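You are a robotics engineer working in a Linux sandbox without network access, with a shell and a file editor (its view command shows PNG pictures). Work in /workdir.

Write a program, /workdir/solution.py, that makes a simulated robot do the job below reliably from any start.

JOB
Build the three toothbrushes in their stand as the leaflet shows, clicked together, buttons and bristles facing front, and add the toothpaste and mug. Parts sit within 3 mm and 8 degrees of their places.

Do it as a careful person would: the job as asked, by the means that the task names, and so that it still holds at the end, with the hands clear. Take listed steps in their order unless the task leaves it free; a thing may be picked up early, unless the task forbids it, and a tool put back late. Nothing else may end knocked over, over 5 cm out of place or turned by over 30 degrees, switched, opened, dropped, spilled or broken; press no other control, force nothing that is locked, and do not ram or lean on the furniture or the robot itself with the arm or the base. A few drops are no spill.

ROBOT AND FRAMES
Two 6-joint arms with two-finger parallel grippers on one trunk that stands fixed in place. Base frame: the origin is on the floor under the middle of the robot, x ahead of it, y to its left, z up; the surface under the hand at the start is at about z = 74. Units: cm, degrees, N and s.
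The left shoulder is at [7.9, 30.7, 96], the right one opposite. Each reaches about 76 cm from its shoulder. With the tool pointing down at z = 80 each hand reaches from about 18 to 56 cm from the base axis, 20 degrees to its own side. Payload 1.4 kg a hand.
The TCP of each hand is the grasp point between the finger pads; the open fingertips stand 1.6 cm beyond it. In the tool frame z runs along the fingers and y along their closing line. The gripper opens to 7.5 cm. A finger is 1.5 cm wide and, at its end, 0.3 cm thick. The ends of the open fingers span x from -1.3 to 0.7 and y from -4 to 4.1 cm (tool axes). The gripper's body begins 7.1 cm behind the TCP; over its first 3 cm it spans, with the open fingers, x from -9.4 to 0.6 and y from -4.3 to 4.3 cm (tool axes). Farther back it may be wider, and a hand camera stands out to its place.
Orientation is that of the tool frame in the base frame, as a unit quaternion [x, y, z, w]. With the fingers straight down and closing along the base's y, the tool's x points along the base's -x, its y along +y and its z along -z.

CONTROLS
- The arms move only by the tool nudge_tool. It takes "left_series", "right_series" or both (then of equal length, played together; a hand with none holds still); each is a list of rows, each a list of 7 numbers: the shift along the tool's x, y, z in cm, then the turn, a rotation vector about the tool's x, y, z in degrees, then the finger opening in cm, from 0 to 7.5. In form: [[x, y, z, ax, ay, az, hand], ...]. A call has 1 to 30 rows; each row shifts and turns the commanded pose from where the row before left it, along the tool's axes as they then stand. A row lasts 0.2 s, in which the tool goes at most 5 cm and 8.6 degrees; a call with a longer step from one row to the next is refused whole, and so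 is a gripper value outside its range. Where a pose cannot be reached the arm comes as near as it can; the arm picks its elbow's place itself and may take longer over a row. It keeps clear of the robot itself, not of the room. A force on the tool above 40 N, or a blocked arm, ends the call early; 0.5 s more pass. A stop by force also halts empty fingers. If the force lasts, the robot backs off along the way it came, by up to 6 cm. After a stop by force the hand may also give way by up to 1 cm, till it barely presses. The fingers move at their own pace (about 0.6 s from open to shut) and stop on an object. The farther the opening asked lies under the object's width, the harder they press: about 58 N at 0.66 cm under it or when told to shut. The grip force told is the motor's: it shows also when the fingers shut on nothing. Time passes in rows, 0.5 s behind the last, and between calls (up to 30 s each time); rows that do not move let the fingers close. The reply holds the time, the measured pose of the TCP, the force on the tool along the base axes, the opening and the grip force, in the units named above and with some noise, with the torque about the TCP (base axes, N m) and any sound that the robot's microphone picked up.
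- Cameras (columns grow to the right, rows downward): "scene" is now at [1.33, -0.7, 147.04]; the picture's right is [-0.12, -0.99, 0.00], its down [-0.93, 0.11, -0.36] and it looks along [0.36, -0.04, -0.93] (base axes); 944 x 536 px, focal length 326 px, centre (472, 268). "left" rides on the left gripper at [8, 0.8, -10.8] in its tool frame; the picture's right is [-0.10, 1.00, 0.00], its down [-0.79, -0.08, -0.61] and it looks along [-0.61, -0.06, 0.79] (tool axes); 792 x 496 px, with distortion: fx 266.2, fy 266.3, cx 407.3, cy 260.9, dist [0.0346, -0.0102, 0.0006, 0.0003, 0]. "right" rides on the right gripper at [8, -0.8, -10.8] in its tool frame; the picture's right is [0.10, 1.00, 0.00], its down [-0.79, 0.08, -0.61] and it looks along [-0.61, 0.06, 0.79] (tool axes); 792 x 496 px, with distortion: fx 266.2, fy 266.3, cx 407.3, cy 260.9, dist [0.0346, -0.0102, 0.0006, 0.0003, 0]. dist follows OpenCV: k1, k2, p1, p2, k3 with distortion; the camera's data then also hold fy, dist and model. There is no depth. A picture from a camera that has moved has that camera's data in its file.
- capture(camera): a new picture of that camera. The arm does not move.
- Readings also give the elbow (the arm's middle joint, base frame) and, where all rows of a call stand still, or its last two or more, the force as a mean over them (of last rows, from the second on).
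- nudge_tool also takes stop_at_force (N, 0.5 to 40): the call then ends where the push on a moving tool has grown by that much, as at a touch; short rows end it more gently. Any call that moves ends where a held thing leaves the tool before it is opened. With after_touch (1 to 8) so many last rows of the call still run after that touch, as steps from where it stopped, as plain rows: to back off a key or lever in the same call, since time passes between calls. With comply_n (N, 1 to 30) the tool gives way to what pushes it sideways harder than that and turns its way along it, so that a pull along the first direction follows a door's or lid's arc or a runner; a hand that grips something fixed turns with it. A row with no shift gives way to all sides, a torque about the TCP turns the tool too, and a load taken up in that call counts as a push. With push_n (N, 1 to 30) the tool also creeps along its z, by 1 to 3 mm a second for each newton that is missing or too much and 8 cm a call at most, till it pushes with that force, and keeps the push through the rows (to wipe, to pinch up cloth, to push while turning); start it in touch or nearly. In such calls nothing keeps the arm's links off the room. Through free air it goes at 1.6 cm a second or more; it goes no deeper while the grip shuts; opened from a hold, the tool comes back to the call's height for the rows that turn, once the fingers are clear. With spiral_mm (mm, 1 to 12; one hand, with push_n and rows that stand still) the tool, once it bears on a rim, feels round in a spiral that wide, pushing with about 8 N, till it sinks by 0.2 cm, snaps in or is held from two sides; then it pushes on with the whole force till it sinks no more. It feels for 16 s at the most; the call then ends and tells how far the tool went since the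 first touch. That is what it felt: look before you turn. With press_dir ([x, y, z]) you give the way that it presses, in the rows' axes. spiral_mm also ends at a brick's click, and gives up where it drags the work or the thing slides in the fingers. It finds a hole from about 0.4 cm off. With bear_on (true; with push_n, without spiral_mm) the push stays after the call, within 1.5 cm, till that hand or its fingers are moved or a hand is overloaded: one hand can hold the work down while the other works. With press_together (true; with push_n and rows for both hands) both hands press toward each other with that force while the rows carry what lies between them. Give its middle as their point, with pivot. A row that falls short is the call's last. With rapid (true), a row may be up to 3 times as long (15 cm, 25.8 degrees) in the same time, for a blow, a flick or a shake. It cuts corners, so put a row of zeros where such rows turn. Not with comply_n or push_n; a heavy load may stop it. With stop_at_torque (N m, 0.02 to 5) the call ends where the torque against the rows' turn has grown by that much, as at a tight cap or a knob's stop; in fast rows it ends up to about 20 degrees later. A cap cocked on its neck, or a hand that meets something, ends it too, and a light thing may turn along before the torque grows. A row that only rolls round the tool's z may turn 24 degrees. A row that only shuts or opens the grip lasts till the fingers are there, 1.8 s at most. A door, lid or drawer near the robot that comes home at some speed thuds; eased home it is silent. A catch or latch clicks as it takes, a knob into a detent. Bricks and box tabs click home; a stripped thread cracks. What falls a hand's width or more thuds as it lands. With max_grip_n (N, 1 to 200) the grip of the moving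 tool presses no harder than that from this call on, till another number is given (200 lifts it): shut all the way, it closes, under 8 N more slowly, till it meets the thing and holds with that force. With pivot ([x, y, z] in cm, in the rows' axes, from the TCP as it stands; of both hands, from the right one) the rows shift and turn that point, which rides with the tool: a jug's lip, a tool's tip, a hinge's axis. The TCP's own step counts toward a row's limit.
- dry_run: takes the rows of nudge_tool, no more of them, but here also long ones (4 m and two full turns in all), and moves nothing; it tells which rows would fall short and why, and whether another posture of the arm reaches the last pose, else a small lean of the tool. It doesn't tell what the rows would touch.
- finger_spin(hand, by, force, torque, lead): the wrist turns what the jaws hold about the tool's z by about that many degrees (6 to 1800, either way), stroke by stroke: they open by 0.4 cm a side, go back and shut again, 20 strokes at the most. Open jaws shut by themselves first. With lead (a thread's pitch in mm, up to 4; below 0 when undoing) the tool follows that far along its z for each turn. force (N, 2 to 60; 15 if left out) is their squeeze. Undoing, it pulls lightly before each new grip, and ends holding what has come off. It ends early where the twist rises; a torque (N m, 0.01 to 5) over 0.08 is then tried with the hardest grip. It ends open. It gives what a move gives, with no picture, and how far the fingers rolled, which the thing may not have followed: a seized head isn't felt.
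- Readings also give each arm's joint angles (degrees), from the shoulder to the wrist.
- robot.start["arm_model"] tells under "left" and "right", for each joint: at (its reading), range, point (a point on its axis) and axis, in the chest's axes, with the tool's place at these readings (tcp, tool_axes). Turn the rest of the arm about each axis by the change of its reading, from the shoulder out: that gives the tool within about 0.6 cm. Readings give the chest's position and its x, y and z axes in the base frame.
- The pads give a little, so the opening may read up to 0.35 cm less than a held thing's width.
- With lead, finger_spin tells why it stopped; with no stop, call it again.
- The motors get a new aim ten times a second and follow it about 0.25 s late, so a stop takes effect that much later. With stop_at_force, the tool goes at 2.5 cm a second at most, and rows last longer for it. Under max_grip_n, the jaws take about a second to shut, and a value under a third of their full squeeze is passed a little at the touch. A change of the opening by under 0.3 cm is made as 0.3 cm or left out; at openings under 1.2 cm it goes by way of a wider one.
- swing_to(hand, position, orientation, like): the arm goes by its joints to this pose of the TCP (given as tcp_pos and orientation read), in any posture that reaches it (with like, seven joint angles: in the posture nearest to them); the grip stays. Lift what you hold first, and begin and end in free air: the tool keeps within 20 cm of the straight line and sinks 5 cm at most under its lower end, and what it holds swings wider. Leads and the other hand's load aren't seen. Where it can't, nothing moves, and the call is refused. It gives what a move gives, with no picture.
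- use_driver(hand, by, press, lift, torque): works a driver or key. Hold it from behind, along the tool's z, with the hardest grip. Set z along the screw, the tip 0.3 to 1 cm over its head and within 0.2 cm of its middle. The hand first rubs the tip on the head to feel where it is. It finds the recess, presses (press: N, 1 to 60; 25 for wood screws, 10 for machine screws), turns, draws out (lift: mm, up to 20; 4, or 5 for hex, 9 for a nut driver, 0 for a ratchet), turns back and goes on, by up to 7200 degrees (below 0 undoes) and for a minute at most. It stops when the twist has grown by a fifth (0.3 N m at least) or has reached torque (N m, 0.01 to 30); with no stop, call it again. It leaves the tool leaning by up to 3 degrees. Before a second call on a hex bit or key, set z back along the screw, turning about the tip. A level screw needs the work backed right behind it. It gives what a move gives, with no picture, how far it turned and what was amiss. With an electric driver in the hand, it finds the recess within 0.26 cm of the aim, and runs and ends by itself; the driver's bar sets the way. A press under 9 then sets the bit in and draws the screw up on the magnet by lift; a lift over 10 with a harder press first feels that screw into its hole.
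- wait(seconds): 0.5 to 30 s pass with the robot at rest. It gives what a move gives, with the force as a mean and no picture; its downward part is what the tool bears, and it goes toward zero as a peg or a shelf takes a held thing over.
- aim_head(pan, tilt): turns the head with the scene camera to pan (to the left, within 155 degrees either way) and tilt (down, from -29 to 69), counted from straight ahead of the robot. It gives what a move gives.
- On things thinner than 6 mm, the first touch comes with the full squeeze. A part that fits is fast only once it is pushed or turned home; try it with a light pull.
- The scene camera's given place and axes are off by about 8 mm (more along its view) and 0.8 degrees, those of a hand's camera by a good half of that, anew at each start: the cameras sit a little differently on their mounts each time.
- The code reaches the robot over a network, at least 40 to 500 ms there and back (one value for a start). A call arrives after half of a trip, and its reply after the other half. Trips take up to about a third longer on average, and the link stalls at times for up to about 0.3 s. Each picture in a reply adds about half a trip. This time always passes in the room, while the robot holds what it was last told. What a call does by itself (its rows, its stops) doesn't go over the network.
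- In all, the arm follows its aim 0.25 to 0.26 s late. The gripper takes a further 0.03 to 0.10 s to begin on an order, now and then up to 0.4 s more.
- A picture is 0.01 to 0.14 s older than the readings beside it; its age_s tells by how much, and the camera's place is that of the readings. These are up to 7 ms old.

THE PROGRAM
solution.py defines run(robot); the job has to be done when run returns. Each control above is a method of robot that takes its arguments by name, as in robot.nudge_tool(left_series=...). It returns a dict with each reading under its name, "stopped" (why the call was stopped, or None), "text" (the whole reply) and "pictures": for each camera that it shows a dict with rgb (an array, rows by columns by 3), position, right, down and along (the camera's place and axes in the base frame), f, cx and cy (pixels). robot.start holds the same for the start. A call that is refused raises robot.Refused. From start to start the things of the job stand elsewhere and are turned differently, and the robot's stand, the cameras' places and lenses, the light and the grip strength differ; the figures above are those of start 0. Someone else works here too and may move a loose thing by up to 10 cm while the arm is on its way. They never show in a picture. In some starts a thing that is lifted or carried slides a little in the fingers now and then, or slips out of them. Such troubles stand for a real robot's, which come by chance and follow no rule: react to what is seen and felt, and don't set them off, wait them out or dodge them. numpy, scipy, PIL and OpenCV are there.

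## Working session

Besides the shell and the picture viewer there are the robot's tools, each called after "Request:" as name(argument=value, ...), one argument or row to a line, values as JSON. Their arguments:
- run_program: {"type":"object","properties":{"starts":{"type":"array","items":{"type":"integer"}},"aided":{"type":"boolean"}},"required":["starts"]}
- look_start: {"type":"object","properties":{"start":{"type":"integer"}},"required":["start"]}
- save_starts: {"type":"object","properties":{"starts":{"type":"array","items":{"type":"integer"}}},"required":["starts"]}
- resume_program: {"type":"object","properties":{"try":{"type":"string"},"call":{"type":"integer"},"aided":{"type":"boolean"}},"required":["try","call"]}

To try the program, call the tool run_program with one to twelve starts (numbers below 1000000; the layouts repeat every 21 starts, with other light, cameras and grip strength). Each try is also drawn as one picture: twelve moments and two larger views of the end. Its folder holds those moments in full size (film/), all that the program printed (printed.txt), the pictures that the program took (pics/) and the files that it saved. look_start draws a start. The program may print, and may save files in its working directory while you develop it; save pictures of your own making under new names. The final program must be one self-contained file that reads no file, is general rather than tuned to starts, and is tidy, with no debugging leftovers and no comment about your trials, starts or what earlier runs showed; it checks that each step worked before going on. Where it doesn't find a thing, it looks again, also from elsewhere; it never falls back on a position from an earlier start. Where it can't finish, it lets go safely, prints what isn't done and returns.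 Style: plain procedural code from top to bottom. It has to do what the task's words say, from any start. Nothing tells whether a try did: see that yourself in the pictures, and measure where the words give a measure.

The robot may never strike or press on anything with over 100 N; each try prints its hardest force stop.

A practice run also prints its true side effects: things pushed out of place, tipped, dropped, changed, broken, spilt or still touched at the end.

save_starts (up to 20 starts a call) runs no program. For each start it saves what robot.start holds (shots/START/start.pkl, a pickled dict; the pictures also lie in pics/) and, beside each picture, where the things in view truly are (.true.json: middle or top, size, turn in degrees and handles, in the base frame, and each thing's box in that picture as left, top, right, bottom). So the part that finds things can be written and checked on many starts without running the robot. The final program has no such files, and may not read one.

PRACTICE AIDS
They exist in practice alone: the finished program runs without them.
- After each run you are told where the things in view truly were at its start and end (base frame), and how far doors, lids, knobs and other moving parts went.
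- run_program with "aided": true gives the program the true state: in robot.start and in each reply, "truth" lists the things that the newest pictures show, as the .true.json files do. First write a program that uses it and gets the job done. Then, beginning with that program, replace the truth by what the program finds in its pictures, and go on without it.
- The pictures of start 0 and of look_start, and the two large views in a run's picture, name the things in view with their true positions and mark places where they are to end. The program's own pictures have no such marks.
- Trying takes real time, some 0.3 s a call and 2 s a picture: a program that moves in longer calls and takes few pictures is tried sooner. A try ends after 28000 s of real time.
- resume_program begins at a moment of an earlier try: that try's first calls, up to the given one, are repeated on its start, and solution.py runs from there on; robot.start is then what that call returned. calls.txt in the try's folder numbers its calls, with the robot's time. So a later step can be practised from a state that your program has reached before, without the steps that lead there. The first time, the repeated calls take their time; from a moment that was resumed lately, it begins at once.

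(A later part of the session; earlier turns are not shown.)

```bash
cd /workdir/dev; ls; wc -l src/*.py; cat build.py; cat src/00_head.py src/10_geometry.py
```

```text
__pycache__
a.png
b.png
ba.py
baf.py
build.py
cal.py
dump.py
dv.py
e1.py
e2.py
e3.py
ex.py
fits.pkl
k.py
kin.py
lg.py
lib.py
log.py
m.py
mont.py
mont0.png
mont18.png
mont9.png
p
p6
shape.pkl
src
t1.py
t10.py
t11.py
t12.py
t13.py
t14.py
t15.py
t16.py
t17.py
t18.py
t19.py
t2.py
t20.py
t21.py
t22.py
t3.py
t4.py
t5.py
t6.py
t7.py
t8.py
t9.py
v.py
x10.pkl
   56 src/00_head.py
  121 src/10_geometry.py
   85 src/20_shapes.py
  212 src/30_vision.py
   91 src/40_arm.py
  195 src/50_scene.py
  145 src/60_plan.py
  116 src/70_sight.py
   24 src/80_work.py
 1045 total
import glob,sys,os
os.chdir('/workdir/dev')
parts=[open(f).read().strip('\n') for f in sorted(glob.glob('src/*.py'))]
text='\n\n\n'.join(parts)+'\n'
open('lib.py','w').write(text)
if len(sys.argv)>1:
    if sys.argv[1]=='final': open('../solution.py','w').write(text)
    else: open('../solution.py','w').write(text+'\n\n'+'\n\n'.join(open(f).read() for f in sys.argv[1:]))
"""Builds three toothbrushes in their stand and adds the toothpaste and the mug.

Units are cm, degrees and N. Poses are 4 x 4 matrices; a thing's own frame has its origin in
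the middle of its foot, z up along its axis and its front toward -y.
"""
import cv2
import numpy as np
from numpy.linalg import inv, norm
from scipy.optimize import least_squares
from scipy.spatial import ConvexHull
from scipy.spatial.transform import Rotation

TABLE, TRUNK_RADIUS = 74.0, 11.0

# The arms.
SIDE = {"left": 1, "right": -1}
ARM_BASE = {"left": np.array([6.0, 30, 96]), "right": np.array([6.0, -30, 96])}
UPPER_ARM, FOREARM, WRIST_LINK = 26.4, np.array([24.5, 0, 6]), 7.4
WRIST_CENTRE = np.array([-4.4, 0, -16.63])
FINGERS_DOWN = np.diag([-1.0, 1, -1, 1])
JOINT_RANGE = np.array([[-110, -60, 22, -88, -88, -118], [110, 118, 165, 88, 88, 118]])
STIFFNESS = np.radians([75, 75, 75, 10, 10, 10])
FRICTION = np.array([0.15, 0.35, -0.3, 0.2, 0.2, 0.2])
MODEL_SPREAD = np.repeat([3.5, 3.5, 1.0, 1.0, 0.5, 0.5], 3)
PARKED = {"left": np.array([60.0, 0, 95, 80, 0, 0]), "right": np.array([-60.0, 0, 95, 80, 0, 0])}

# Colours: direction from grey in the plane of log(red / green) and log(blue / green), how far
# the direction may stray, and the least distance from grey.
HUES = {"teal": (183, 17, 0.35), "blue": (155, 15, 0.22), "purple": (59, 28, 0.3),
        "green": (228, 24, 0.3), "yellow": (277, 10, 0.55), "orange": (296, 10, 0.78)}
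WOOD_TINT = np.array([0.29, -0.31])

# The stand and what goes into it.
BRUSH_HOLES = {"teal": (-13.5, 0.4), "purple": (-7.2, 0.4), "orange": (-0.9, 0.4)}
TUBE_HOLE, MUG_HOLE = (5.4, 0.4), (12.5, 0.0)
STAND_TOP, HOLE_FLOOR, BOARD_TOP = 2.8, 0.8, 0.77
PEG_ROWS = {"motor": 3.5, "head": -3.5}
TURN_PERIOD = {"motor": 360, "head": 360, "tube": 180}

# Each thing as a rounded box: half its length and width without the rounding, its height, the rounding.
SIZES = {"stand": (17, 4.25, 2.8, 0), "board": (9.35, 5.92, 0.8, 0), "block": (7.5, 2, 1.8, 0),
         "sleeve": (0, 0, 4.8, 1.2), "battery": (0, 0, 4.9, 0.7), "motor": (0, 0, 10.4, 1.25),
         "head": (0, 0.3, 7.5, 0.7), "mug": (0, 0, 8.5, 2.8), "tube": (0.7, 0, 12.6, 1.6),
         "leaflet": (21.5, 0.2, 30, 0)}
LEAFLET_LEAN = 24

# How each part is held: height of the grip over its foot, its width there, the grip's force.
GRIPS = {"sleeve": (3.7, 2.4, 200), "battery": (4.1, 1.4, 200), "motor": (5.4, 2.5, 200),
         "head": (2.9, 1.2, 200), "mug": (7.0, 5.6, 15), "tube": (11.0, 1.0, 8)}

# How each part goes in: height of its foot in the end, and how deep it is in by then.
SEATS = {"sleeve": (0.8, 2.0), "battery": (1.0, 4.56), "motor": (4.8, 1.1), "head": (13.25, 1.95),
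         "mug": (0.8, 2.0), "tube": (0.8, 2.0)}
LET_GO = {"sleeve": 0.4, "battery": 2.6}
PITCHES = np.array([0, 10, 20, 30, 37, 44, 50, 56, 62])
RELAY_COST = 5
# ---------------------------------------------------------------- poses

def spin(axis, degrees):
    """Turns about the x, y or z axis (0, 1, 2) as 4 x 4 matrices."""
    angle = np.radians(degrees)
    i, j = (axis + 1) % 3, (axis + 2) % 3
    pose = np.zeros(np.shape(angle) + (4, 4)) + np.eye(4)
    pose[..., i, i] = pose[..., j, j] = np.cos(angle)
    pose[..., j, i] = np.sin(angle)
    pose[..., i, j] = -np.sin(angle)
    return pose


def shift(offset):
    offset = np.asarray(offset, float)
    pose = np.zeros(offset.shape[:-1] + (4, 4)) + np.eye(4)
    pose[..., :3, 3] = offset
    return pose


def motion(step):
    """The pose of a shift (cm) followed by a rotation vector (degrees)."""
    pose = shift(step[:3])
    pose[:3, :3] = cv2.Rodrigues(np.radians(np.asarray(step[3:], float)))[0]
    return pose


def step_between(start, end):
    """The shift and rotation vector, in the axes of start, that lead to end."""
    pose = inv(start) @ end
    return np.concatenate([pose[..., :3, 3], Rotation.from_matrix(pose[..., :3, :3]).as_rotvec(degrees=True)], -1)


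def carry(pose, points):
    return np.asarray(points) @ np.swapaxes(pose[..., :3, :3], -1, -2) + pose[..., None, :3, 3]


def upright(place, yaw=0.0):
    return shift(place) @ spin(2, yaw)


def yaw_of(pose):
    return np.degrees(np.arctan2(pose[1, 0], pose[0, 0]))


def tilt_of(pose):
    return np.degrees(np.arccos(np.clip(pose[2, 2], -1, 1)))


def wrap(degrees, period=360):
    return (degrees + period / 2) % period - period / 2


def unit(vectors):
    return vectors / (norm(vectors, axis=-1, keepdims=True) + 1e-12)


def slopes(function, at, size=1e-3):
    """A function's value and its Jacobian."""
    value = function(at)
    return value, np.stack([function(at + size * e) - value for e in np.eye(len(at))], -1) / size


# ---------------------------------------------------------------- the arms' geometry

def links(hand, joints):
    """Poses of the elbow, the wrist's first joint, the wrist's centre and the tool."""
    q = np.moveaxis(np.asarray(joints, float), -1, 0)
    elbow = shift(ARM_BASE[hand]) @ spin(2, q[0]) @ shift([2, 0, 0]) @ spin(1, q[1]) @ shift([0, 0, UPPER_ARM])
    knuckle = elbow @ spin(1, q[2] - 90) @ shift(FOREARM)
    wrist = knuckle @ spin(1, q[3] - 90) @ shift([0, 0, -WRIST_LINK]) @ spin(0, q[4]) @ spin(2, q[5])
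    return elbow, knuckle, wrist, wrist @ FINGERS_DOWN @ shift(-WRIST_CENTRE)


def solve_joints(hand, tool):
    """The joint angles of tool poses; the elbow is straight where the arm is too short."""
    wrist = carry(tool, [WRIST_CENTRE])[..., 0, :] - ARM_BASE[hand]
    heading = np.degrees(np.arctan2(wrist[..., 1], wrist[..., 0]))
    local = spin(2, -heading) @ tool @ FINGERS_DOWN
    lean = np.arctan2(-local[..., 0, 2], local[..., 2, 2])
    sway = -np.degrees(np.arcsin(np.clip(local[..., 1, 2], -1, 1)))
    rolled = spin(0, -sway) @ spin(1, np.degrees(lean)) @ local
    out = np.hypot(wrist[..., 0], wrist[..., 1]) - 2 - WRIST_LINK * np.sin(lean)
    up = wrist[..., 2] + WRIST_LINK * np.cos(lean)
    fore = norm(FOREARM)
    cosine = (out ** 2 + up ** 2 - UPPER_ARM ** 2 - fore ** 2) / (2 * UPPER_ARM * fore)
    bend = np.arccos(np.clip(cosine, -1, 1))
    shoulder = np.degrees(np.arctan2(out, up) - np.arctan2(fore * np.sin(bend), UPPER_ARM + fore * np.cos(bend)))
    elbow = np.degrees(bend + np.arctan2(FOREARM[2], FOREARM[0]))
    return np.stack([heading, shoulder, elbow, 180 - np.degrees(lean) - shoulder - elbow, sway,
                     np.degrees(np.arctan2(rolled[..., 1, 0], rolled[..., 0, 0]))], -1)


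def joint_room(joints):
    """Degrees left to the nearest joint limit."""
    return np.minimum(joints - JOINT_RANGE[0], JOINT_RANGE[1] - joints).min(-1)


def hand_pose(place, yaw, pitch):
    """The tool at a place, heading along yaw, its fingers raised by pitch from straight down."""
    return shift(place) @ spin(2, yaw) @ spin(1, -np.asarray(pitch)) @ FINGERS_DOWN


def jacobian(hand, joints):
    """Shift (cm) and turn (degrees) of the tool along the base axes for a degree of each joint."""
    tool = links(hand, joints)[3]
    moved = links(hand, joints + 1e-3 * np.eye(6))[3]
    turns = Rotation.from_matrix(moved[:, :3, :3] @ tool[:3, :3].T).as_rotvec(degrees=True)
    return np.c_[moved[:, :3, 3] - tool[:3, 3], turns].T / 1e-3


def read_joints(hand, reply):
    """Joint angles from a reply, sharpened by the finer reading of the tool's pose."""
    told, side = reply[hand + "_joint angles"], SIDE[hand]
    joints = np.array([-side * told[0], told[1], told[3], told[4], side * (told[5] - 90), side * told[6]])
    tool = links(hand, joints)[3]
    turn = Rotation.from_quat(reply[hand + "_orientation"]) * Rotation.from_matrix(tool[:3, :3].T)
    miss = np.r_[reply[hand + "_tcp_pos"] - tool[:3, 3], turn.as_rotvec(degrees=True)]
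    weights = np.repeat([6.0, 0.9], 3)
    rows = jacobian(hand, joints) * weights[:, None]
    return joints + np.linalg.solve(rows.T @ rows + np.eye(6), rows.T @ (miss * weights))
```

```bash
cd /workdir/dev; cat src/20_shapes.py src/30_vision.py
```

```text
# ---------------------------------------------------------------- shapes, as sets of convex solids

def solid(points, colour, traced=True):
    """The convex hull of points. The outline of a traced solid is looked for in pictures."""
    points = np.asarray(points, float)
    hull = ConvexHull(points)
    faces = hull.equations
    edges, sides = [], []
    for face, (corners, others) in enumerate(zip(hull.simplices, hull.neighbors)):
        for k, other in enumerate(others):
            if other > face and faces[face, :3] @ faces[other, :3] < 1 - 1e-9:
                edges.append(points[np.delete(corners, k)])
                sides.append(faces[[face, other]])
    middle = (points.min(0) + points.max(0)) / 2
    return dict(colour=colour, traced=traced, points=points[hull.vertices], planes=np.unique(faces.round(7), axis=0),
                edges=np.array(edges), sides=np.array(sides), middle=middle, size=norm(points - middle, axis=1).max())


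def lathe(profile, centre=(0, 0)):
    """Rings of points around a vertical axis, one for each (height, radius)."""
    angles = np.linspace(0, 2 * np.pi, 40, endpoint=False)
    return np.concatenate([np.c_[centre[0] + radius * np.cos(angles), centre[1] + radius * np.sin(angles),
                                 np.full(40, height)] for height, radius in profile])


def box(xs, ys, zs):
    return np.array([(x, y, z) for x in xs for y in ys for z in zs])


def hole(centre, radius, height):
    return solid(lathe([(height - 0.01, radius), (height + 0.01, radius)], centre), "shade")


def stand_shape():
    xs, ys = (-17, 17), (-4.25, 4.25)
    shape = [solid(box(xs, ys, (0, STAND_TOP - 0.02)), None, False),
             solid(box(xs, ys, (STAND_TOP - 0.02, STAND_TOP)), "white"),
             hole(TUBE_HOLE, 1.66, STAND_TOP), hole(MUG_HOLE, 2.86, STAND_TOP)]
    for colour, (x, y) in BRUSH_HOLES.items():
        shape.append(hole((x, y), 1.26, STAND_TOP))
        shape.append(solid(box((x - 1.4, x + 1.4), (-4.27, -2.19), (STAND_TOP - 0.01, STAND_TOP + 0.02)), colour))
        shape.append(solid(box((x - 1.4, x + 1.4), (-4.27, -4.2), (0.5, STAND_TOP)), colour, False))
    return shape


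def part_shape(kind, colour):
    if kind == "sleeve":
        return [solid(lathe([(0, 1.03), (0.17, 1.195), (4, 1.195)]), colour),
                solid(lathe([(4, 0.97), (4.76, 0.97)]), "white"), hole((0, 0), 0.745, 4.76)]
    if kind == "battery":
        return [solid(lathe([(0, 0.645), (0.05, 0.695), (3.85, 0.695)]), colour),
                solid(lathe([(3.85, 0.695), (4.86, 0.695)]), "white")]
    if kind == "motor":
        return [solid(lathe([(0, 1.24), (2.55, 1.256), (5.55, 1.21), (8.42, 0.873)]), colour),
                solid(lathe([(8.42, 0.232), (10.33, 0.232), (10.41, 0.15)]), "steel"),
                solid(box((-0.39, 0.39), (-1.32, -1.1), (3.32, 4.98)), "white")]
    if kind == "head":
        disc = carry(shift([0, 0, 6.78]) @ spin(0, 90), lathe([(-0.32, 0.635), (1.085, 0.635)]))
        return [solid(lathe([(0, 0.686), (2.05, 0.608), (3.65, 0.442)]), colour),
                solid(lathe([(3.65, 0.442), (6.25, 0.293)]), colour), solid(disc, "white")]
    if kind == "tube":
        waist = lathe([(6.5, 1)]) * [1.78, 1.28, 1]
        body = np.r_[lathe([(2.45, 1.55)]), waist, box((-2.25, 2.25), (-0.12, 0.12), (12.55,))]
        return [solid(lathe([(0, 1.43), (0.17, 1.6), (2.45, 1.6)]), "white"), solid(body, colour)]
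    if kind == "mug":
        return [solid(lathe([(0, 2.55), (0.25, 2.8), (8.49, 2.8)]), colour)]
    x, y, height, _ = SIZES[kind]
    return [solid(box((-x, x), (-y, y), (0, height)), colour)]


def hand_shape(opening):
    """The fingers and the gripper's body in the tool frame."""
    shape = [solid(box((-9.4, 0.6), (-4.8, 4.8), (-12, -7.1)), "black", False)]
    joint = [(0.53, 0, -0.6), (0.53, 0.56, -0.6), (-2.5, 0, -0.6), (-2.5, 0.36, -0.6)]
    tip = np.r_[box((0.35, -0.79), (0, 0.31), (1.6,)), joint]
    root = np.r_[joint, [(0.7, 2.4, -4), (0.7, 2.7, -7.1), (0.7, 0.2, -7.1), (-9.4, 0.2, -7.1), (-9.4, 1.5, -7.1)]]
    for side in (1, -1):
        shape.append(solid((tip + [0, opening / 2, 0]) * [1, side, 1], "black"))
        shape.append(solid((root + [0, opening / 2, 0]) * [1, side, 1], "black", False))
    return shape


def shadow_shape(opening):
    """The gap between the fingers, where a held part is too dark to make out."""
    return [solid(np.concatenate([piece["points"] for piece in hand_shape(opening)[1:]]), None, False)]
# ---------------------------------------------------------------- pictures

def camera_pose(picture):
    pose = shift(picture["position"])
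    left, _, right = np.linalg.svd(np.array([picture["right"], picture["down"], picture["along"]]).T)
    pose[:3, :3] = left @ right
    return pose


def make_view(picture, pose):
    return dict(rgb=picture["rgb"].astype(np.float32), pose=pose,
                focal=np.array([picture["f"], picture.get("fy", picture["f"])]),
                centre=np.array([picture["cx"], picture["cy"]]) - 0.5, lens=picture.get("dist", np.zeros(5)))


def project(view, points):
    local = (points - view["pose"][:3, 3]) @ view["pose"][:3, :3]
    flat = local[..., :2] / np.maximum(local[..., 2:], 1e-3)
    square = np.minimum((flat ** 2).sum(-1, keepdims=True), 3.6)
    k1, k2, p1, p2, _ = view["lens"]
    skew = 2 * flat[..., :1] * flat[..., 1:] * [p1, p2] + (square + 2 * flat ** 2) * [p2, p1]
    return view["centre"] + view["focal"] * (flat * (1 + k1 * square + k2 * square ** 2) + skew)


def point_at(view, pixel, height):
    """Where the ray through a pixel meets a level plane."""
    flat = np.zeros(2)
    for _ in range(8):
        flat += (pixel - project(view, carry(view["pose"], [[*flat, 1]]))[0]) / view["focal"]
    ray = view["pose"][:3, :3] @ [*flat, 1]
    return view["pose"][:3, 3] + ray * (height - view["pose"][2, 3]) / min(ray[2], -1e-6)


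def in_picture(view, pixels, border=5):
    return ((pixels > border) & (pixels < np.array(view["rgb"].shape[1::-1]) - border)).all(-1)


def sample(image, pixels):
    return cv2.remap(image, pixels.astype(np.float32), None, cv2.INTER_LINEAR, borderMode=cv2.BORDER_REPLICATE)


def table_grid(xs, ys, pitch, height=TABLE):
    x, y = np.meshgrid(np.arange(*xs, pitch), np.arange(*ys, pitch))
    return np.stack([x, y, np.full(x.shape, height)], -1)


def wood_colour(view):
    """The colour of the table, which tells how this camera and this light tint things."""
    pixels = project(view, table_grid((28, 62), (-35, 45), 1.0))
    colours = sample(view["rgb"], pixels)[in_picture(view, pixels)] + 4
    red, blue = np.log(colours[:, [0, 2]] / colours[:, [1]]).T
    return np.median(colours[(red > 0.2) & (red < 0.55) & (blue < -0.2) & (blue > -0.7)], axis=0)


def ramp(value, low, high):
    return np.clip((value - low) / (high - low), 0, 1)


def likeness(rgb, colour, wood):
    """From 0 to 1, how well picture values fit a named colour."""
    level = np.log((rgb + 4) / wood)
    red = level[..., 0] - level[..., 1] + WOOD_TINT[0]
    blue = level[..., 2] - level[..., 1] + WOOD_TINT[1]
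    strength, light = np.hypot(red, blue), level[..., 1]
    if colour in HUES:
        hue, stray, least = HUES[colour]
        off = abs(wrap(np.degrees(np.arctan2(blue, red)) - hue))
        return ramp(off, stray * 1.3, stray * 0.7) * ramp(strength, least * 0.8, least * 1.25) * ramp(light, -1.6, -1.1)
    plain = ramp(strength, 0.36, 0.2)
    if colour == "white":
        return plain * ramp(light, -0.3, 0.7)
    if colour == "grey":
        return ramp(np.hypot(red + 0.06, blue - 0.06), 0.22, 0.1) * ramp(light, -0.8, -0.4) * ramp(light, 0.9, 0.6)
    if colour == "steel":
        return plain * ramp(light, 0.8, 0.3)
    if colour == "black":
        return ramp(strength, 0.4, 0.22) * ramp(light, 0.5, -0.1)
    if colour == "wood":
        return ramp(np.hypot(red - WOOD_TINT[0], (blue - WOOD_TINT[1]) / 2), 0.17, 0.11)
    return ramp(light, 1.15, -0.35) * 1.5


# ---------------------------------------------------------------- fitting shapes to pictures

def hidden(eye, points, blockers):
    """Which points lie behind or in one of the blockers, a list of (pose, shape)."""
    covered = np.zeros(len(points), bool)
    for pose, shape in blockers:
        start = carry(inv(pose), [eye])[0]
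        rays = carry(inv(pose), points) - start
        lengths = norm(rays, axis=1)
        rays = rays / lengths[:, None]
        for piece in shape:
            near = np.flatnonzero(~covered & (norm(np.cross(rays, piece["middle"] - start), axis=1) < piece["size"]))
            if len(near):
                rate = rays[near] @ piece["planes"][:, :3].T + 1e-12
                depth = -(piece["planes"] @ [*start, 1]) / rate
                enter, leave = np.where(rate < 0, depth, 0).max(1), np.where(rate > 0, depth, np.inf).min(1)
                covered[near] = (enter < leave - 1e-4) & (enter < lengths[near] - 0.06)
    return covered


def outline(view, shape, pose, blockers=(), spacing=2.5):
    """Points on the visible outlines of a shape, in its own frame, with their outward directions."""
    eye = carry(inv(pose), [view["pose"][:3, 3]])[0]
    points, outward, colours, pieces = [], [], [], []
    for number, piece in enumerate(shape):
        facing = piece["sides"] @ [*eye, 1] > 0
        edges = piece["edges"][facing[:, 0] != facing[:, 1]]
        if not piece["traced"] or not len(edges):
            continue
        ends = unit(edges - eye)
        marks = np.r_[0, np.cumsum(norm(ends[:, 1] - ends[:, 0], axis=1))]
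        count = int(np.clip(marks[-1] * view["focal"][0] / spacing, 8, 140))
        number_of, share = np.divmod(np.interp((np.arange(count) + 0.5) * marks[-1] / count, marks,
                                               np.arange(len(marks))), 1)
        start, end = edges[number_of.astype(int)].transpose(1, 0, 2)
        across = unit(np.cross(start - eye, end - eye))
        points.append(start + share[:, None] * (end - start))
        outward.append(across * np.sign(across @ (eye - piece["middle"]))[:, None])
        colours += [piece["colour"]] * count
        pieces += [number] * count
    points, outward = np.concatenate(points), np.concatenate(outward)
    placed = carry(pose, points)
    pixels = project(view, placed)
    normals = unit(project(view, carry(pose, points + 0.01 * outward)) - pixels)
    seen = in_picture(view, pixels) & ~hidden(view["pose"][:3, 3], placed, [(pose, shape)])
    margin = 2 * outward * norm(points - eye, axis=1, keepdims=True) / view["focal"][0]
    for side in (1, -1):
        seen[seen] = ~hidden(view["pose"][:3, 3], carry(pose, (points + side * margin)[seen]), blockers)
    colours, beyond = np.array(colours), eye + 3 * (points + margin - eye)
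    for colour in set(colours):
        chosen = seen & (colours == colour)
        alike = [piece for piece in shape if piece["colour"] == colour]
        seen[chosen] = ~hidden(eye, beyond[chosen], [(np.eye(4), alike)])
    return dict(points=points[seen], pixels=pixels[seen], normals=normals[seen],
                colours=colours[seen], pieces=np.array(pieces)[seen])


def sweep(view, line, reach, stride=1, gap=1.5):
    """The shift in pixels that best lays an outline on the picture, and how well it then fits."""
    steps = np.arange(-reach, reach + 1, stride)
    corner = np.floor(line["pixels"].min(0) - reach - gap - 2).astype(int)
    width, height = np.ceil(line["pixels"].max(0) + reach + gap + 3).astype(int) - corner
    patch = sample(view["rgb"], np.stack(np.meshgrid(np.arange(width), np.arange(height)), -1) + corner)
    total = np.zeros((len(steps), len(steps)))
    for colour in set(line["colours"]):
        chart, chosen = likeness(patch, colour, view["wood"]), line["colours"] == colour
        for side in (1, -1):
            spots = np.round(line["pixels"][chosen] - side * gap * line["normals"][chosen] - corner).astype(int)
            for x, y in spots:
                total += side * chart[y - reach:y + reach + 1:stride, x - reach:x + reach + 1:stride]
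    row, column = np.unravel_index(total.argmax(), total.shape)
    return steps[[column, row]], total.max() / len(line["pixels"])


def find_edges(view, line, reach):
    """For each outline point, how far out along its normal its colour ends, and how clearly."""
    steps = np.arange(-reach - 3, reach + 3.01, 0.5)
    grid = line["pixels"][:, None] + steps[:, None] * line["normals"][:, None]
    along = line["normals"][:, None, ::-1] * [0.7, -0.7]
    rgb = sum(sample(view["rgb"], grid + k * along) for k in (-1, 0, 1)) / 3
    member = np.zeros(rgb.shape[:2])
    for colour in set(line["colours"]):
        chosen = line["colours"] == colour
        member[chosen] = likeness(rgb[chosen], colour, view["wood"])
    fall = member[:, 3:-9] - member[:, 9:-3]
    best = (fall * np.exp(-0.5 * (steps[6:-6] / (reach + 1)) ** 2)).argmax(1)
    rows = np.arange(len(best))[:, None]
    window = ((rgb[rows, best[:, None] + np.arange(13)] + 4) / 255) ** 2.2
    contrast = window[:, :3].mean(1) - window[:, -3:].mean(1)
    slope = np.einsum("nsc,nc->ns", window[:, :-2] - window[:, 2:], contrast)
    slope = np.maximum(slope - 0.25 * slope.max(1, keepdims=True), 0) + 1e-12
    offsets = steps[6 + best] + slope @ np.arange(-2.5, 2.6, 0.5) / slope.sum(1)
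    return offsets, fall[rows[:, 0], best]


def fit(view, shape, pose, spread, search=0.0, blockers=(), frame=None):
    """Moves a shape until its outline lies on the picture's edges.

    spread gives how far it may shift and turn along the axes of frame (its own, if None);
    search is how far off (cm) it may be at first. Returns the pose, the share of the outline
    that was found, the number of points found and how firmly they fix the pose.
    """
    frame = pose if frame is None else frame
    rider, step = inv(frame) @ pose, np.zeros(6)
    result = dict(pose=pose, share=0.0, count=0)
    scale = view["focal"][0] / norm(carry(pose, [shape[0]["middle"]])[0] - view["pose"][:3, 3])
    wide = int(np.clip(search * scale, 0, 70))
    reaches = [reach for reach in (14, 9, 6, 4) if reach < 0.2 * wide * shape[0]["size"] ** 0.4] + [3, 2, 1.5]
    for reach in ([0] if wide > 2 else []) + reaches:
        line = outline(view, shape, frame @ motion(step) @ rider, blockers)
        if len(line["points"]) < 8:
            return result
        if reach:
            offsets, clear = find_edges(view, line, reach)
        else:
            offsets = line["normals"] @ sweep(view, line, wide, 1 + wide // 25, 1.5 + wide / 25)[0]
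            clear = np.ones(len(offsets))
        edges = line["pixels"] + offsets[:, None] * line["normals"]
        trust = ramp(clear, 0.1, 0.35) * min(1, 25 / len(offsets)) / 0.3 ** 2
        for _ in range(4):
            misses, rows = slopes(lambda s: ((project(view, carry(frame @ motion(s) @ rider, line["points"]))
                                              - edges) * line["normals"]).sum(1), step)
            weights = trust / (1 + (misses / (reach / 3 if reach else 99)) ** 2)
            firm = rows.T @ (rows * weights[:, None])
            prior = 1 / np.square(spread)
            step = step - np.linalg.solve(firm + np.diag(prior), rows.T @ (weights * misses) + prior * step)
    found = (abs(misses) < 0.9) & (clear > 0.15)
    shares = {piece: found[line["pieces"] == piece].mean() for piece in set(line["pieces"])}
    return dict(pose=frame @ motion(step) @ rider, share=found.mean(), count=found.sum(), firm=firm,
                shares=shares, line=line, misses=misses, found=found, strain=norm(step / spread))
```

```bash
cd /workdir/dev; cat src/40_arm.py src/50_scene.py
```

```text
# ---------------------------------------------------------------- driving an arm

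def new_arm(robot, hand):
    """An arm's state. Its model holds the errors of its six joints, its base and its tool."""
    joints = read_joints(hand, robot.start)
    mount = inv(links(hand, joints)[3]) @ camera_pose(robot.start["pictures"][hand])
    return dict(robot=robot, hand=hand, joints=joints, aim=joints, opening=7.5, width=7.5, load=None,
                told_mount=mount, mount=mount, wood=None, sights=[], model=np.zeros(18),
                doubt=np.diag(MODEL_SPREAD ** 2))


def base_error(arm, model):
    return shift(ARM_BASE[arm["hand"]]) @ motion(model[6:12]) @ shift(-ARM_BASE[arm["hand"]])


def tool_at(arm, joints=None, model=None):
    """Where the tool truly is at these joint readings."""
    joints, model = arm["joints"] if joints is None else joints, arm["model"] if model is None else model
    return base_error(arm, model) @ links(arm["hand"], joints + model[:6])[3] @ motion(model[12:])


def joints_for(arm, tool):
    """The joint readings at which the tool truly has this pose."""
    model = arm["model"]
    return solve_joints(arm["hand"], inv(base_error(arm, model)) @ tool @ inv(motion(model[12:]))) - model[:6]


def play(arm, aims, opening=None, **options):
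    """Commands a row for each set of joint angles and takes in the readings that follow."""
    hand = arm["hand"]
    arm["opening"] = arm["opening"] if opening is None else float(opening)
    poses = links(hand, [arm["aim"], *aims])[3]
    rows = [[*step_between(start, end).tolist(), arm["opening"]] for start, end in zip(poses, poses[1:])]
    text = ""
    for first in range(0, len(rows), 30):
        reply = arm["robot"].nudge_tool(**{hand + "_series": rows[first:first + 30]}, **options)
        text += reply["text"]
        if reply["stopped"]:
            break
    joints = read_joints(hand, reply)
    arm.update(joints=joints, aim=joints if reply["stopped"] else aims[-1], width=reply[hand + "_grip_width"])
    return dict(reply, text=text)


def fill_in(hand, corners, stride):
    """Joint angles along straight lines through the corners, starting and stopping gently."""
    fine = np.concatenate([np.linspace(start, end, 20, endpoint=False) for start, end in zip(corners, corners[1:])]
                          + [[corners[-1]]])
    poses = links(hand, fine)[3]
    turns = Rotation.from_matrix(np.swapaxes(poses[:-1, :3, :3], 1, 2) @ poses[1:, :3, :3]).magnitude()
    lengths = np.maximum(norm(np.diff(poses[:, :3, 3], axis=0), axis=1), np.degrees(turns) / 1.7)
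    marks = np.r_[0, np.cumsum(lengths + 1e-9)]
    count = int(marks[-1] / stride) + 4
    paces = np.minimum(np.minimum(np.arange(count) + 0.7, np.arange(count)[::-1] + 0.5), 2.5)
    stops = marks[-1] * np.cumsum(paces) / paces.sum()
    return np.stack([np.interp(stops, marks, column) for column in fine.T], -1)


def glide(arm, corners, stride=4.0, opening=None, settle=False):
    """Moves through joint readings. Settling shakes the joints' friction out at the end."""
    lag = arm["aim"] - arm["joints"]
    aims = fill_in(arm["hand"], np.array([arm["joints"], *corners]) + lag, stride)
    if settle:
        fading = np.linspace(3, 0, 9) * (-1) ** np.arange(9)
        aims = np.r_[aims, aims[-1] + fading[:, None] * FRICTION]
    return play(arm, aims, opening)


def set_fingers(arm, opening, force=200):
    return play(arm, [arm["aim"]] * 3, opening, max_grip_n=force)


def slide(arm, tool, stride=2.0, settle=True):
    """Moves the tool straight to a pose."""
    start = tool_at(arm)
    poses = [start @ motion(share * step_between(start, tool)) for share in (0.25, 0.5, 0.75, 1)]
    return glide(arm, joints_for(arm, np.array(poses)), stride, None, settle)


def sink(arm, tool, shake=1.5):
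    """Lowers the tool to a pose near by, trembling so that neither joints nor parts stick."""
    change = joints_for(arm, tool) - arm["joints"]
    count = 6 + 2 * int(norm(tool[:3, 3] - tool_at(arm)[:3, 3]) / 0.3)
    shares = np.minimum(np.arange(1, count + 6) / count, 1)
    tremor = shake * np.minimum(np.arange(count + 5)[::-1] / 4, 1) * (-1) ** np.arange(count + 5)
    return play(arm, arm["aim"] + shares[:, None] * change + tremor[:, None] * FRICTION)


def give(arm, force):
    """The joint angles by which the command has to lead for the tool to press down with a force."""
    return -force * jacobian(arm["hand"], arm["joints"] + arm["model"][:6])[2] * np.degrees(0.01) / STIFFNESS
# ---------------------------------------------------------------- finding things

def new_thing(kind, colour, pose=None):
    shape = stand_shape() if kind == "stand" else part_shape(kind, colour)
    return dict(kind=kind, colour=colour, shape=shape, pose=pose, placed=False)


def others(world, *left_out):
    """The things whose place is known, but for some."""
    return [thing for thing in world["things"]
            if thing["pose"] is not None and not any(thing is other for other in left_out)]


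def as_blockers(things):
    return [(thing["pose"], thing["shape"]) for thing in things]


def gap_to(thing, points):
    """How far points are from a thing; below 0 inside it."""
    x, y, height, radius = SIZES[thing["kind"]]
    local = (points - thing["pose"][:3, 3]) @ thing["pose"][:3, :3]
    beside = np.hypot(np.maximum(abs(local[..., 0]) - x, 0), np.maximum(abs(local[..., 1]) - y, 0)) - radius
    beyond = abs(local[..., 2] - height / 2) - height / 2
    return np.hypot(np.maximum(beside, 0), np.maximum(beyond, 0)) + np.minimum(np.maximum(beside, beyond), 0)


def match_patches(view, patches, height, yaws, known):
    """The pose on the table at which a pattern of (colour, x range, y range, weight) fits best."""
    grid = table_grid((10, 105), (-80, 80), 0.5, height)
    rgb = sample(view["rgb"], project(view, grid))
    for thing in known:
        rgb[gap_to(thing, grid) < 1.5] = view["wood"]
    charts = {colour: likeness(rgb, colour, view["wood"]).astype(np.float32) for colour, *_ in patches}
    best = (-1, None)
    for yaw in yaws:
        x, y, _ = np.moveaxis(carry(spin(2, -yaw), table_grid((-28, 28.1), (-28, 28.1), 0.5)), -1, 0)
        kernels = dict.fromkeys(charts, 0)
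        for colour, xs, ys, weight in patches:
            inside = (x > xs[0]) & (x < xs[1]) & (y > ys[0]) & (y < ys[1])
            kernels[colour] = kernels[colour] + weight * inside / inside.sum()
        score = sum(cv2.filter2D(charts[colour], -1, kernels[colour], borderType=cv2.BORDER_CONSTANT)
                    for colour in charts)
        if score.max() > best[0]:
            best = (score.max(), upright([*grid.reshape(-1, 3)[score.argmax(), :2], TABLE], yaw))
    return best


def find_slab(view, thing, known=()):
    """Finds the stand, the peg board or the cell block by its colour and the wood around it."""
    x, y, height, _ = SIZES[thing["kind"]]
    patches = [(thing["colour"], (-x, x), (-y, y), 0.6), ("wood", (-x, x), (y + 1, y + 3), 0.1),
               ("wood", (-x, x), (-y - 3, -y - 1), 0.1), ("wood", (x + 1, x + 3), (-y, y), 0.1),
               ("wood", (-x - 3, -x - 1), (-y, y), 0.1)]
    score, pose = match_patches(view, patches, TABLE + height, range(0, 180, 4), known)
    fits = [fit(view, thing["shape"], pose @ spin(2, turn), [1.5, 1.5, 0.02, 0.02, 0.02, 3], 1.5) for turn in (0, 180)]
    best = max(fits, key=lambda result: result["share"])
    return best["pose"] if score > 0.55 else None


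def find_leaflet(view, known):
    patches = [("white", (-20, 20), (0, 9), 0.5), ("wood", (-20, 20), (-2.5, 0), 0.3),
               ("wood", (-25, -22), (-1, 3), 0.1), ("wood", (22, 25), (-1, 3), 0.1)]
    score, pose = match_patches(view, patches, TABLE, range(-130, -49, 2), known)
    return pose @ spin(0, -LEAFLET_LEAN) if score > 0.6 else None


def find_table(view):
    """The corners (x, y) of the table's top."""
    grid = table_grid((10, 115), (-100, 100), 0.5)
    pixels = project(view, grid)
    wood = (likeness(sample(view["rgb"], pixels), "wood", view["wood"]) > 0.5) & in_picture(view, pixels)
    wood = cv2.morphologyEx(wood.astype(np.uint8), cv2.MORPH_OPEN, np.ones((7, 7)))
    labels = cv2.connectedComponents(wood)[1]
    middle = labels[(abs(grid[..., 1]) < 45) & (labels > 0)]
    return np.percentile(grid[labels == np.bincount(middle).argmax()][:, :2], [0.5, 99.5], axis=0)


def on_table(world, places, margin):
    """Whether places lie that far inside the table's edge and not behind the leaflet."""
    places = np.asarray(places)
    inside = ((places[..., :2] > world["table"][0] + margin) & (places[..., :2] < world["table"][1] - margin)).all(-1)
    if world["leaflet"]["pose"] is not None:
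        foot = world["leaflet"]["pose"] @ spin(0, LEAFLET_LEAN)
        local = (places - foot[:3, 3]) @ foot[:3, :3]
        inside &= (abs(local[..., 0]) > 21 + margin + 0.25 * local[..., 1]) | (local[..., 1] < -margin)
    return inside


def colour_along(view, pose, heights, colour):
    """How well a colour is seen along a pose's axis."""
    pixels = project(view, carry(pose, np.outer(np.linspace(*heights, 8), [0, 0, 1])))
    return likeness(sample(view["rgb"], pixels[None]), colour, view["wood"]).mean()


def find_pegged(world, view):
    """Finds which motor unit and which brush head stands on which peg of the board."""
    board = world["board"]["pose"]
    parts = [thing for thing in world["things"] if thing["kind"] in PEG_ROWS and thing.get("pegged", True)]
    options = []
    for turn in (0, 180):
        poses, total = [], 0
        for thing in parts:
            pegs = [board @ spin(2, turn) @ shift([x, PEG_ROWS[thing["kind"]], BOARD_TOP]) for x in (-6.5, 0, 6.5)]
            heights = (5, 8) if thing["kind"] == "motor" else (0.5, 3)
            scores = [colour_along(view, peg, heights, thing["colour"]) for peg in pegs]
            poses.append(pegs[np.argmax(scores)] if max(scores) > 0.15 else None)
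            total += max(scores)
        options.append((total, poses))
    for thing, pose in zip(parts, max(options, key=lambda option: option[0])[1]):
        thing["pose"] = pose


def lying(thing, place, heading):
    """The pose of a thing that lies on its side, its middle over a place and its top toward heading."""
    _, _, length, radius = SIZES[thing["kind"]]
    return upright([*place[:2], place[2] + radius], heading) @ spin(1, 90) @ shift([0, 0, -length / 2])


def patches_of(world, view, thing):
    """The middles of the patches of a thing's colour that no known thing accounts for."""
    mask = (likeness(view["rgb"], thing["colour"], view["wood"]) > 0.4).astype(np.uint8)
    for other in others(world, thing):
        for piece in other["shape"]:
            corners = carry(other["pose"], piece["points"])
            if piece["colour"] == thing["colour"] and (carry(inv(view["pose"]), corners)[:, 2] > 1).all():
                hull = cv2.convexHull(project(view, corners).round().astype(np.int32))
                cv2.fillConvexPoly(mask, hull, 0)
                cv2.polylines(mask, [hull], True, 0, 5)
    _, _, stats, middles = cv2.connectedComponentsWithStats(mask)
    order = [number for number in np.argsort(-stats[:, 4]) if number and stats[number, 4] >= 8]
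    return [middles[number] for number in order if on_table(world, point_at(view, middles[number], TABLE + 5), -2)][:6]


def find_loose(world, view, thing, blockers=()):
    """Looks for a part all over a picture, upright or on its side. Returns its pose or None."""
    blockers = [*blockers, *as_blockers(others(world, thing))]
    _, _, length, radius = SIZES[thing["kind"]]
    middle = thing["shape"][1 if thing["kind"] == "tube" else 0]["middle"][2]
    guesses = []
    for pixel in patches_of(world, view, thing):
        place = point_at(view, pixel, TABLE + middle) - [0, 0, middle]
        poses = [upright(place, yaw) for yaw in range(0, 360, 30 if thing["kind"] in TURN_PERIOD else 360)]
        place = point_at(view, pixel, TABLE + radius) - [0, 0, radius]
        poses += [lying(thing, place, heading) @ shift([0, 0, length / 2 - middle]) for heading in range(0, 360, 20)]
        for pose in poses:
            line = outline(view, thing["shape"], pose, blockers, 1.5)
            if len(line["points"]) >= 8 and on_table(world, pose[:3, 3], -1.5):
                reach = int(1.5 * view["focal"][0] / norm(place - view["pose"][:3, 3])) + 1
                score = sweep(view, line, reach, 1 + reach // 8, 1 + reach / 12)[1]
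                guesses.append((score * min(1, len(line["points"]) / 25) ** 0.5 + 0.08 * (tilt_of(pose) < 1), pose))
    if not guesses:
        return None
    score, pose = max(guesses, key=lambda guess: guess[0])
    thing["score"] = score
    if score < 0.3:
        return None
    level = shift(carry(pose, [[0, 0, middle]])[0])
    return fit(view, thing["shape"], pose, [1.5, 1.5, 0.02, 0.02, 0.02, 10], 1.5, blockers, level)["pose"]


def scene_view(world):
    picture = world["robot"].capture(camera="scene")["pictures"]["scene"]
    view = make_view(picture, world["scene_error"] @ camera_pose(picture))
    view["wood"] = wood_colour(view)
    return view


def first_survey(world, view):
    """Finds the table and everything on it."""
    stand = world["stand"]
    stand["pose"] = find_slab(view, stand)
    if stand["pose"] is None:
        return
    seen = fit(view, stand["shape"], stand["pose"], [1, 1, 1, 0.5, 0.5, 1], 0.5)["pose"]
    stand["pose"] = upright([*seen[:2, 3], TABLE], yaw_of(seen))
    world["scene_error"] = stand["pose"] @ inv(seen)
    view["pose"] = world["scene_error"] @ view["pose"]
    world["table"] = find_table(view)
    world["leaflet"]["pose"] = find_leaflet(view, [stand])
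    for name in ("board", "block"):
        world[name]["pose"] = find_slab(view, world[name], [stand])
    if world["board"]["pose"] is not None:
        find_pegged(world, view)
    for thing in world["parts"][::-1]:
        if thing["pose"] is None:
            thing["pose"] = find_loose(world, view, thing)


def new_world(robot):
    parts = [new_thing(kind, "green" if kind == "battery" else colour) | dict(hole=colour)
             for kind in ("sleeve", "battery", "motor", "head") for colour in BRUSH_HOLES]
    parts += [new_thing("mug", "yellow"), new_thing("tube", "blue")]
    fixed = dict(stand=new_thing("stand", "white"), board=new_thing("board", "grey"),
                 block=new_thing("block", "grey"), leaflet=new_thing("leaflet", "white"))
    return dict(fixed, robot=robot, parts=parts, things=[*fixed.values(), *parts], scene_error=np.eye(4))
```

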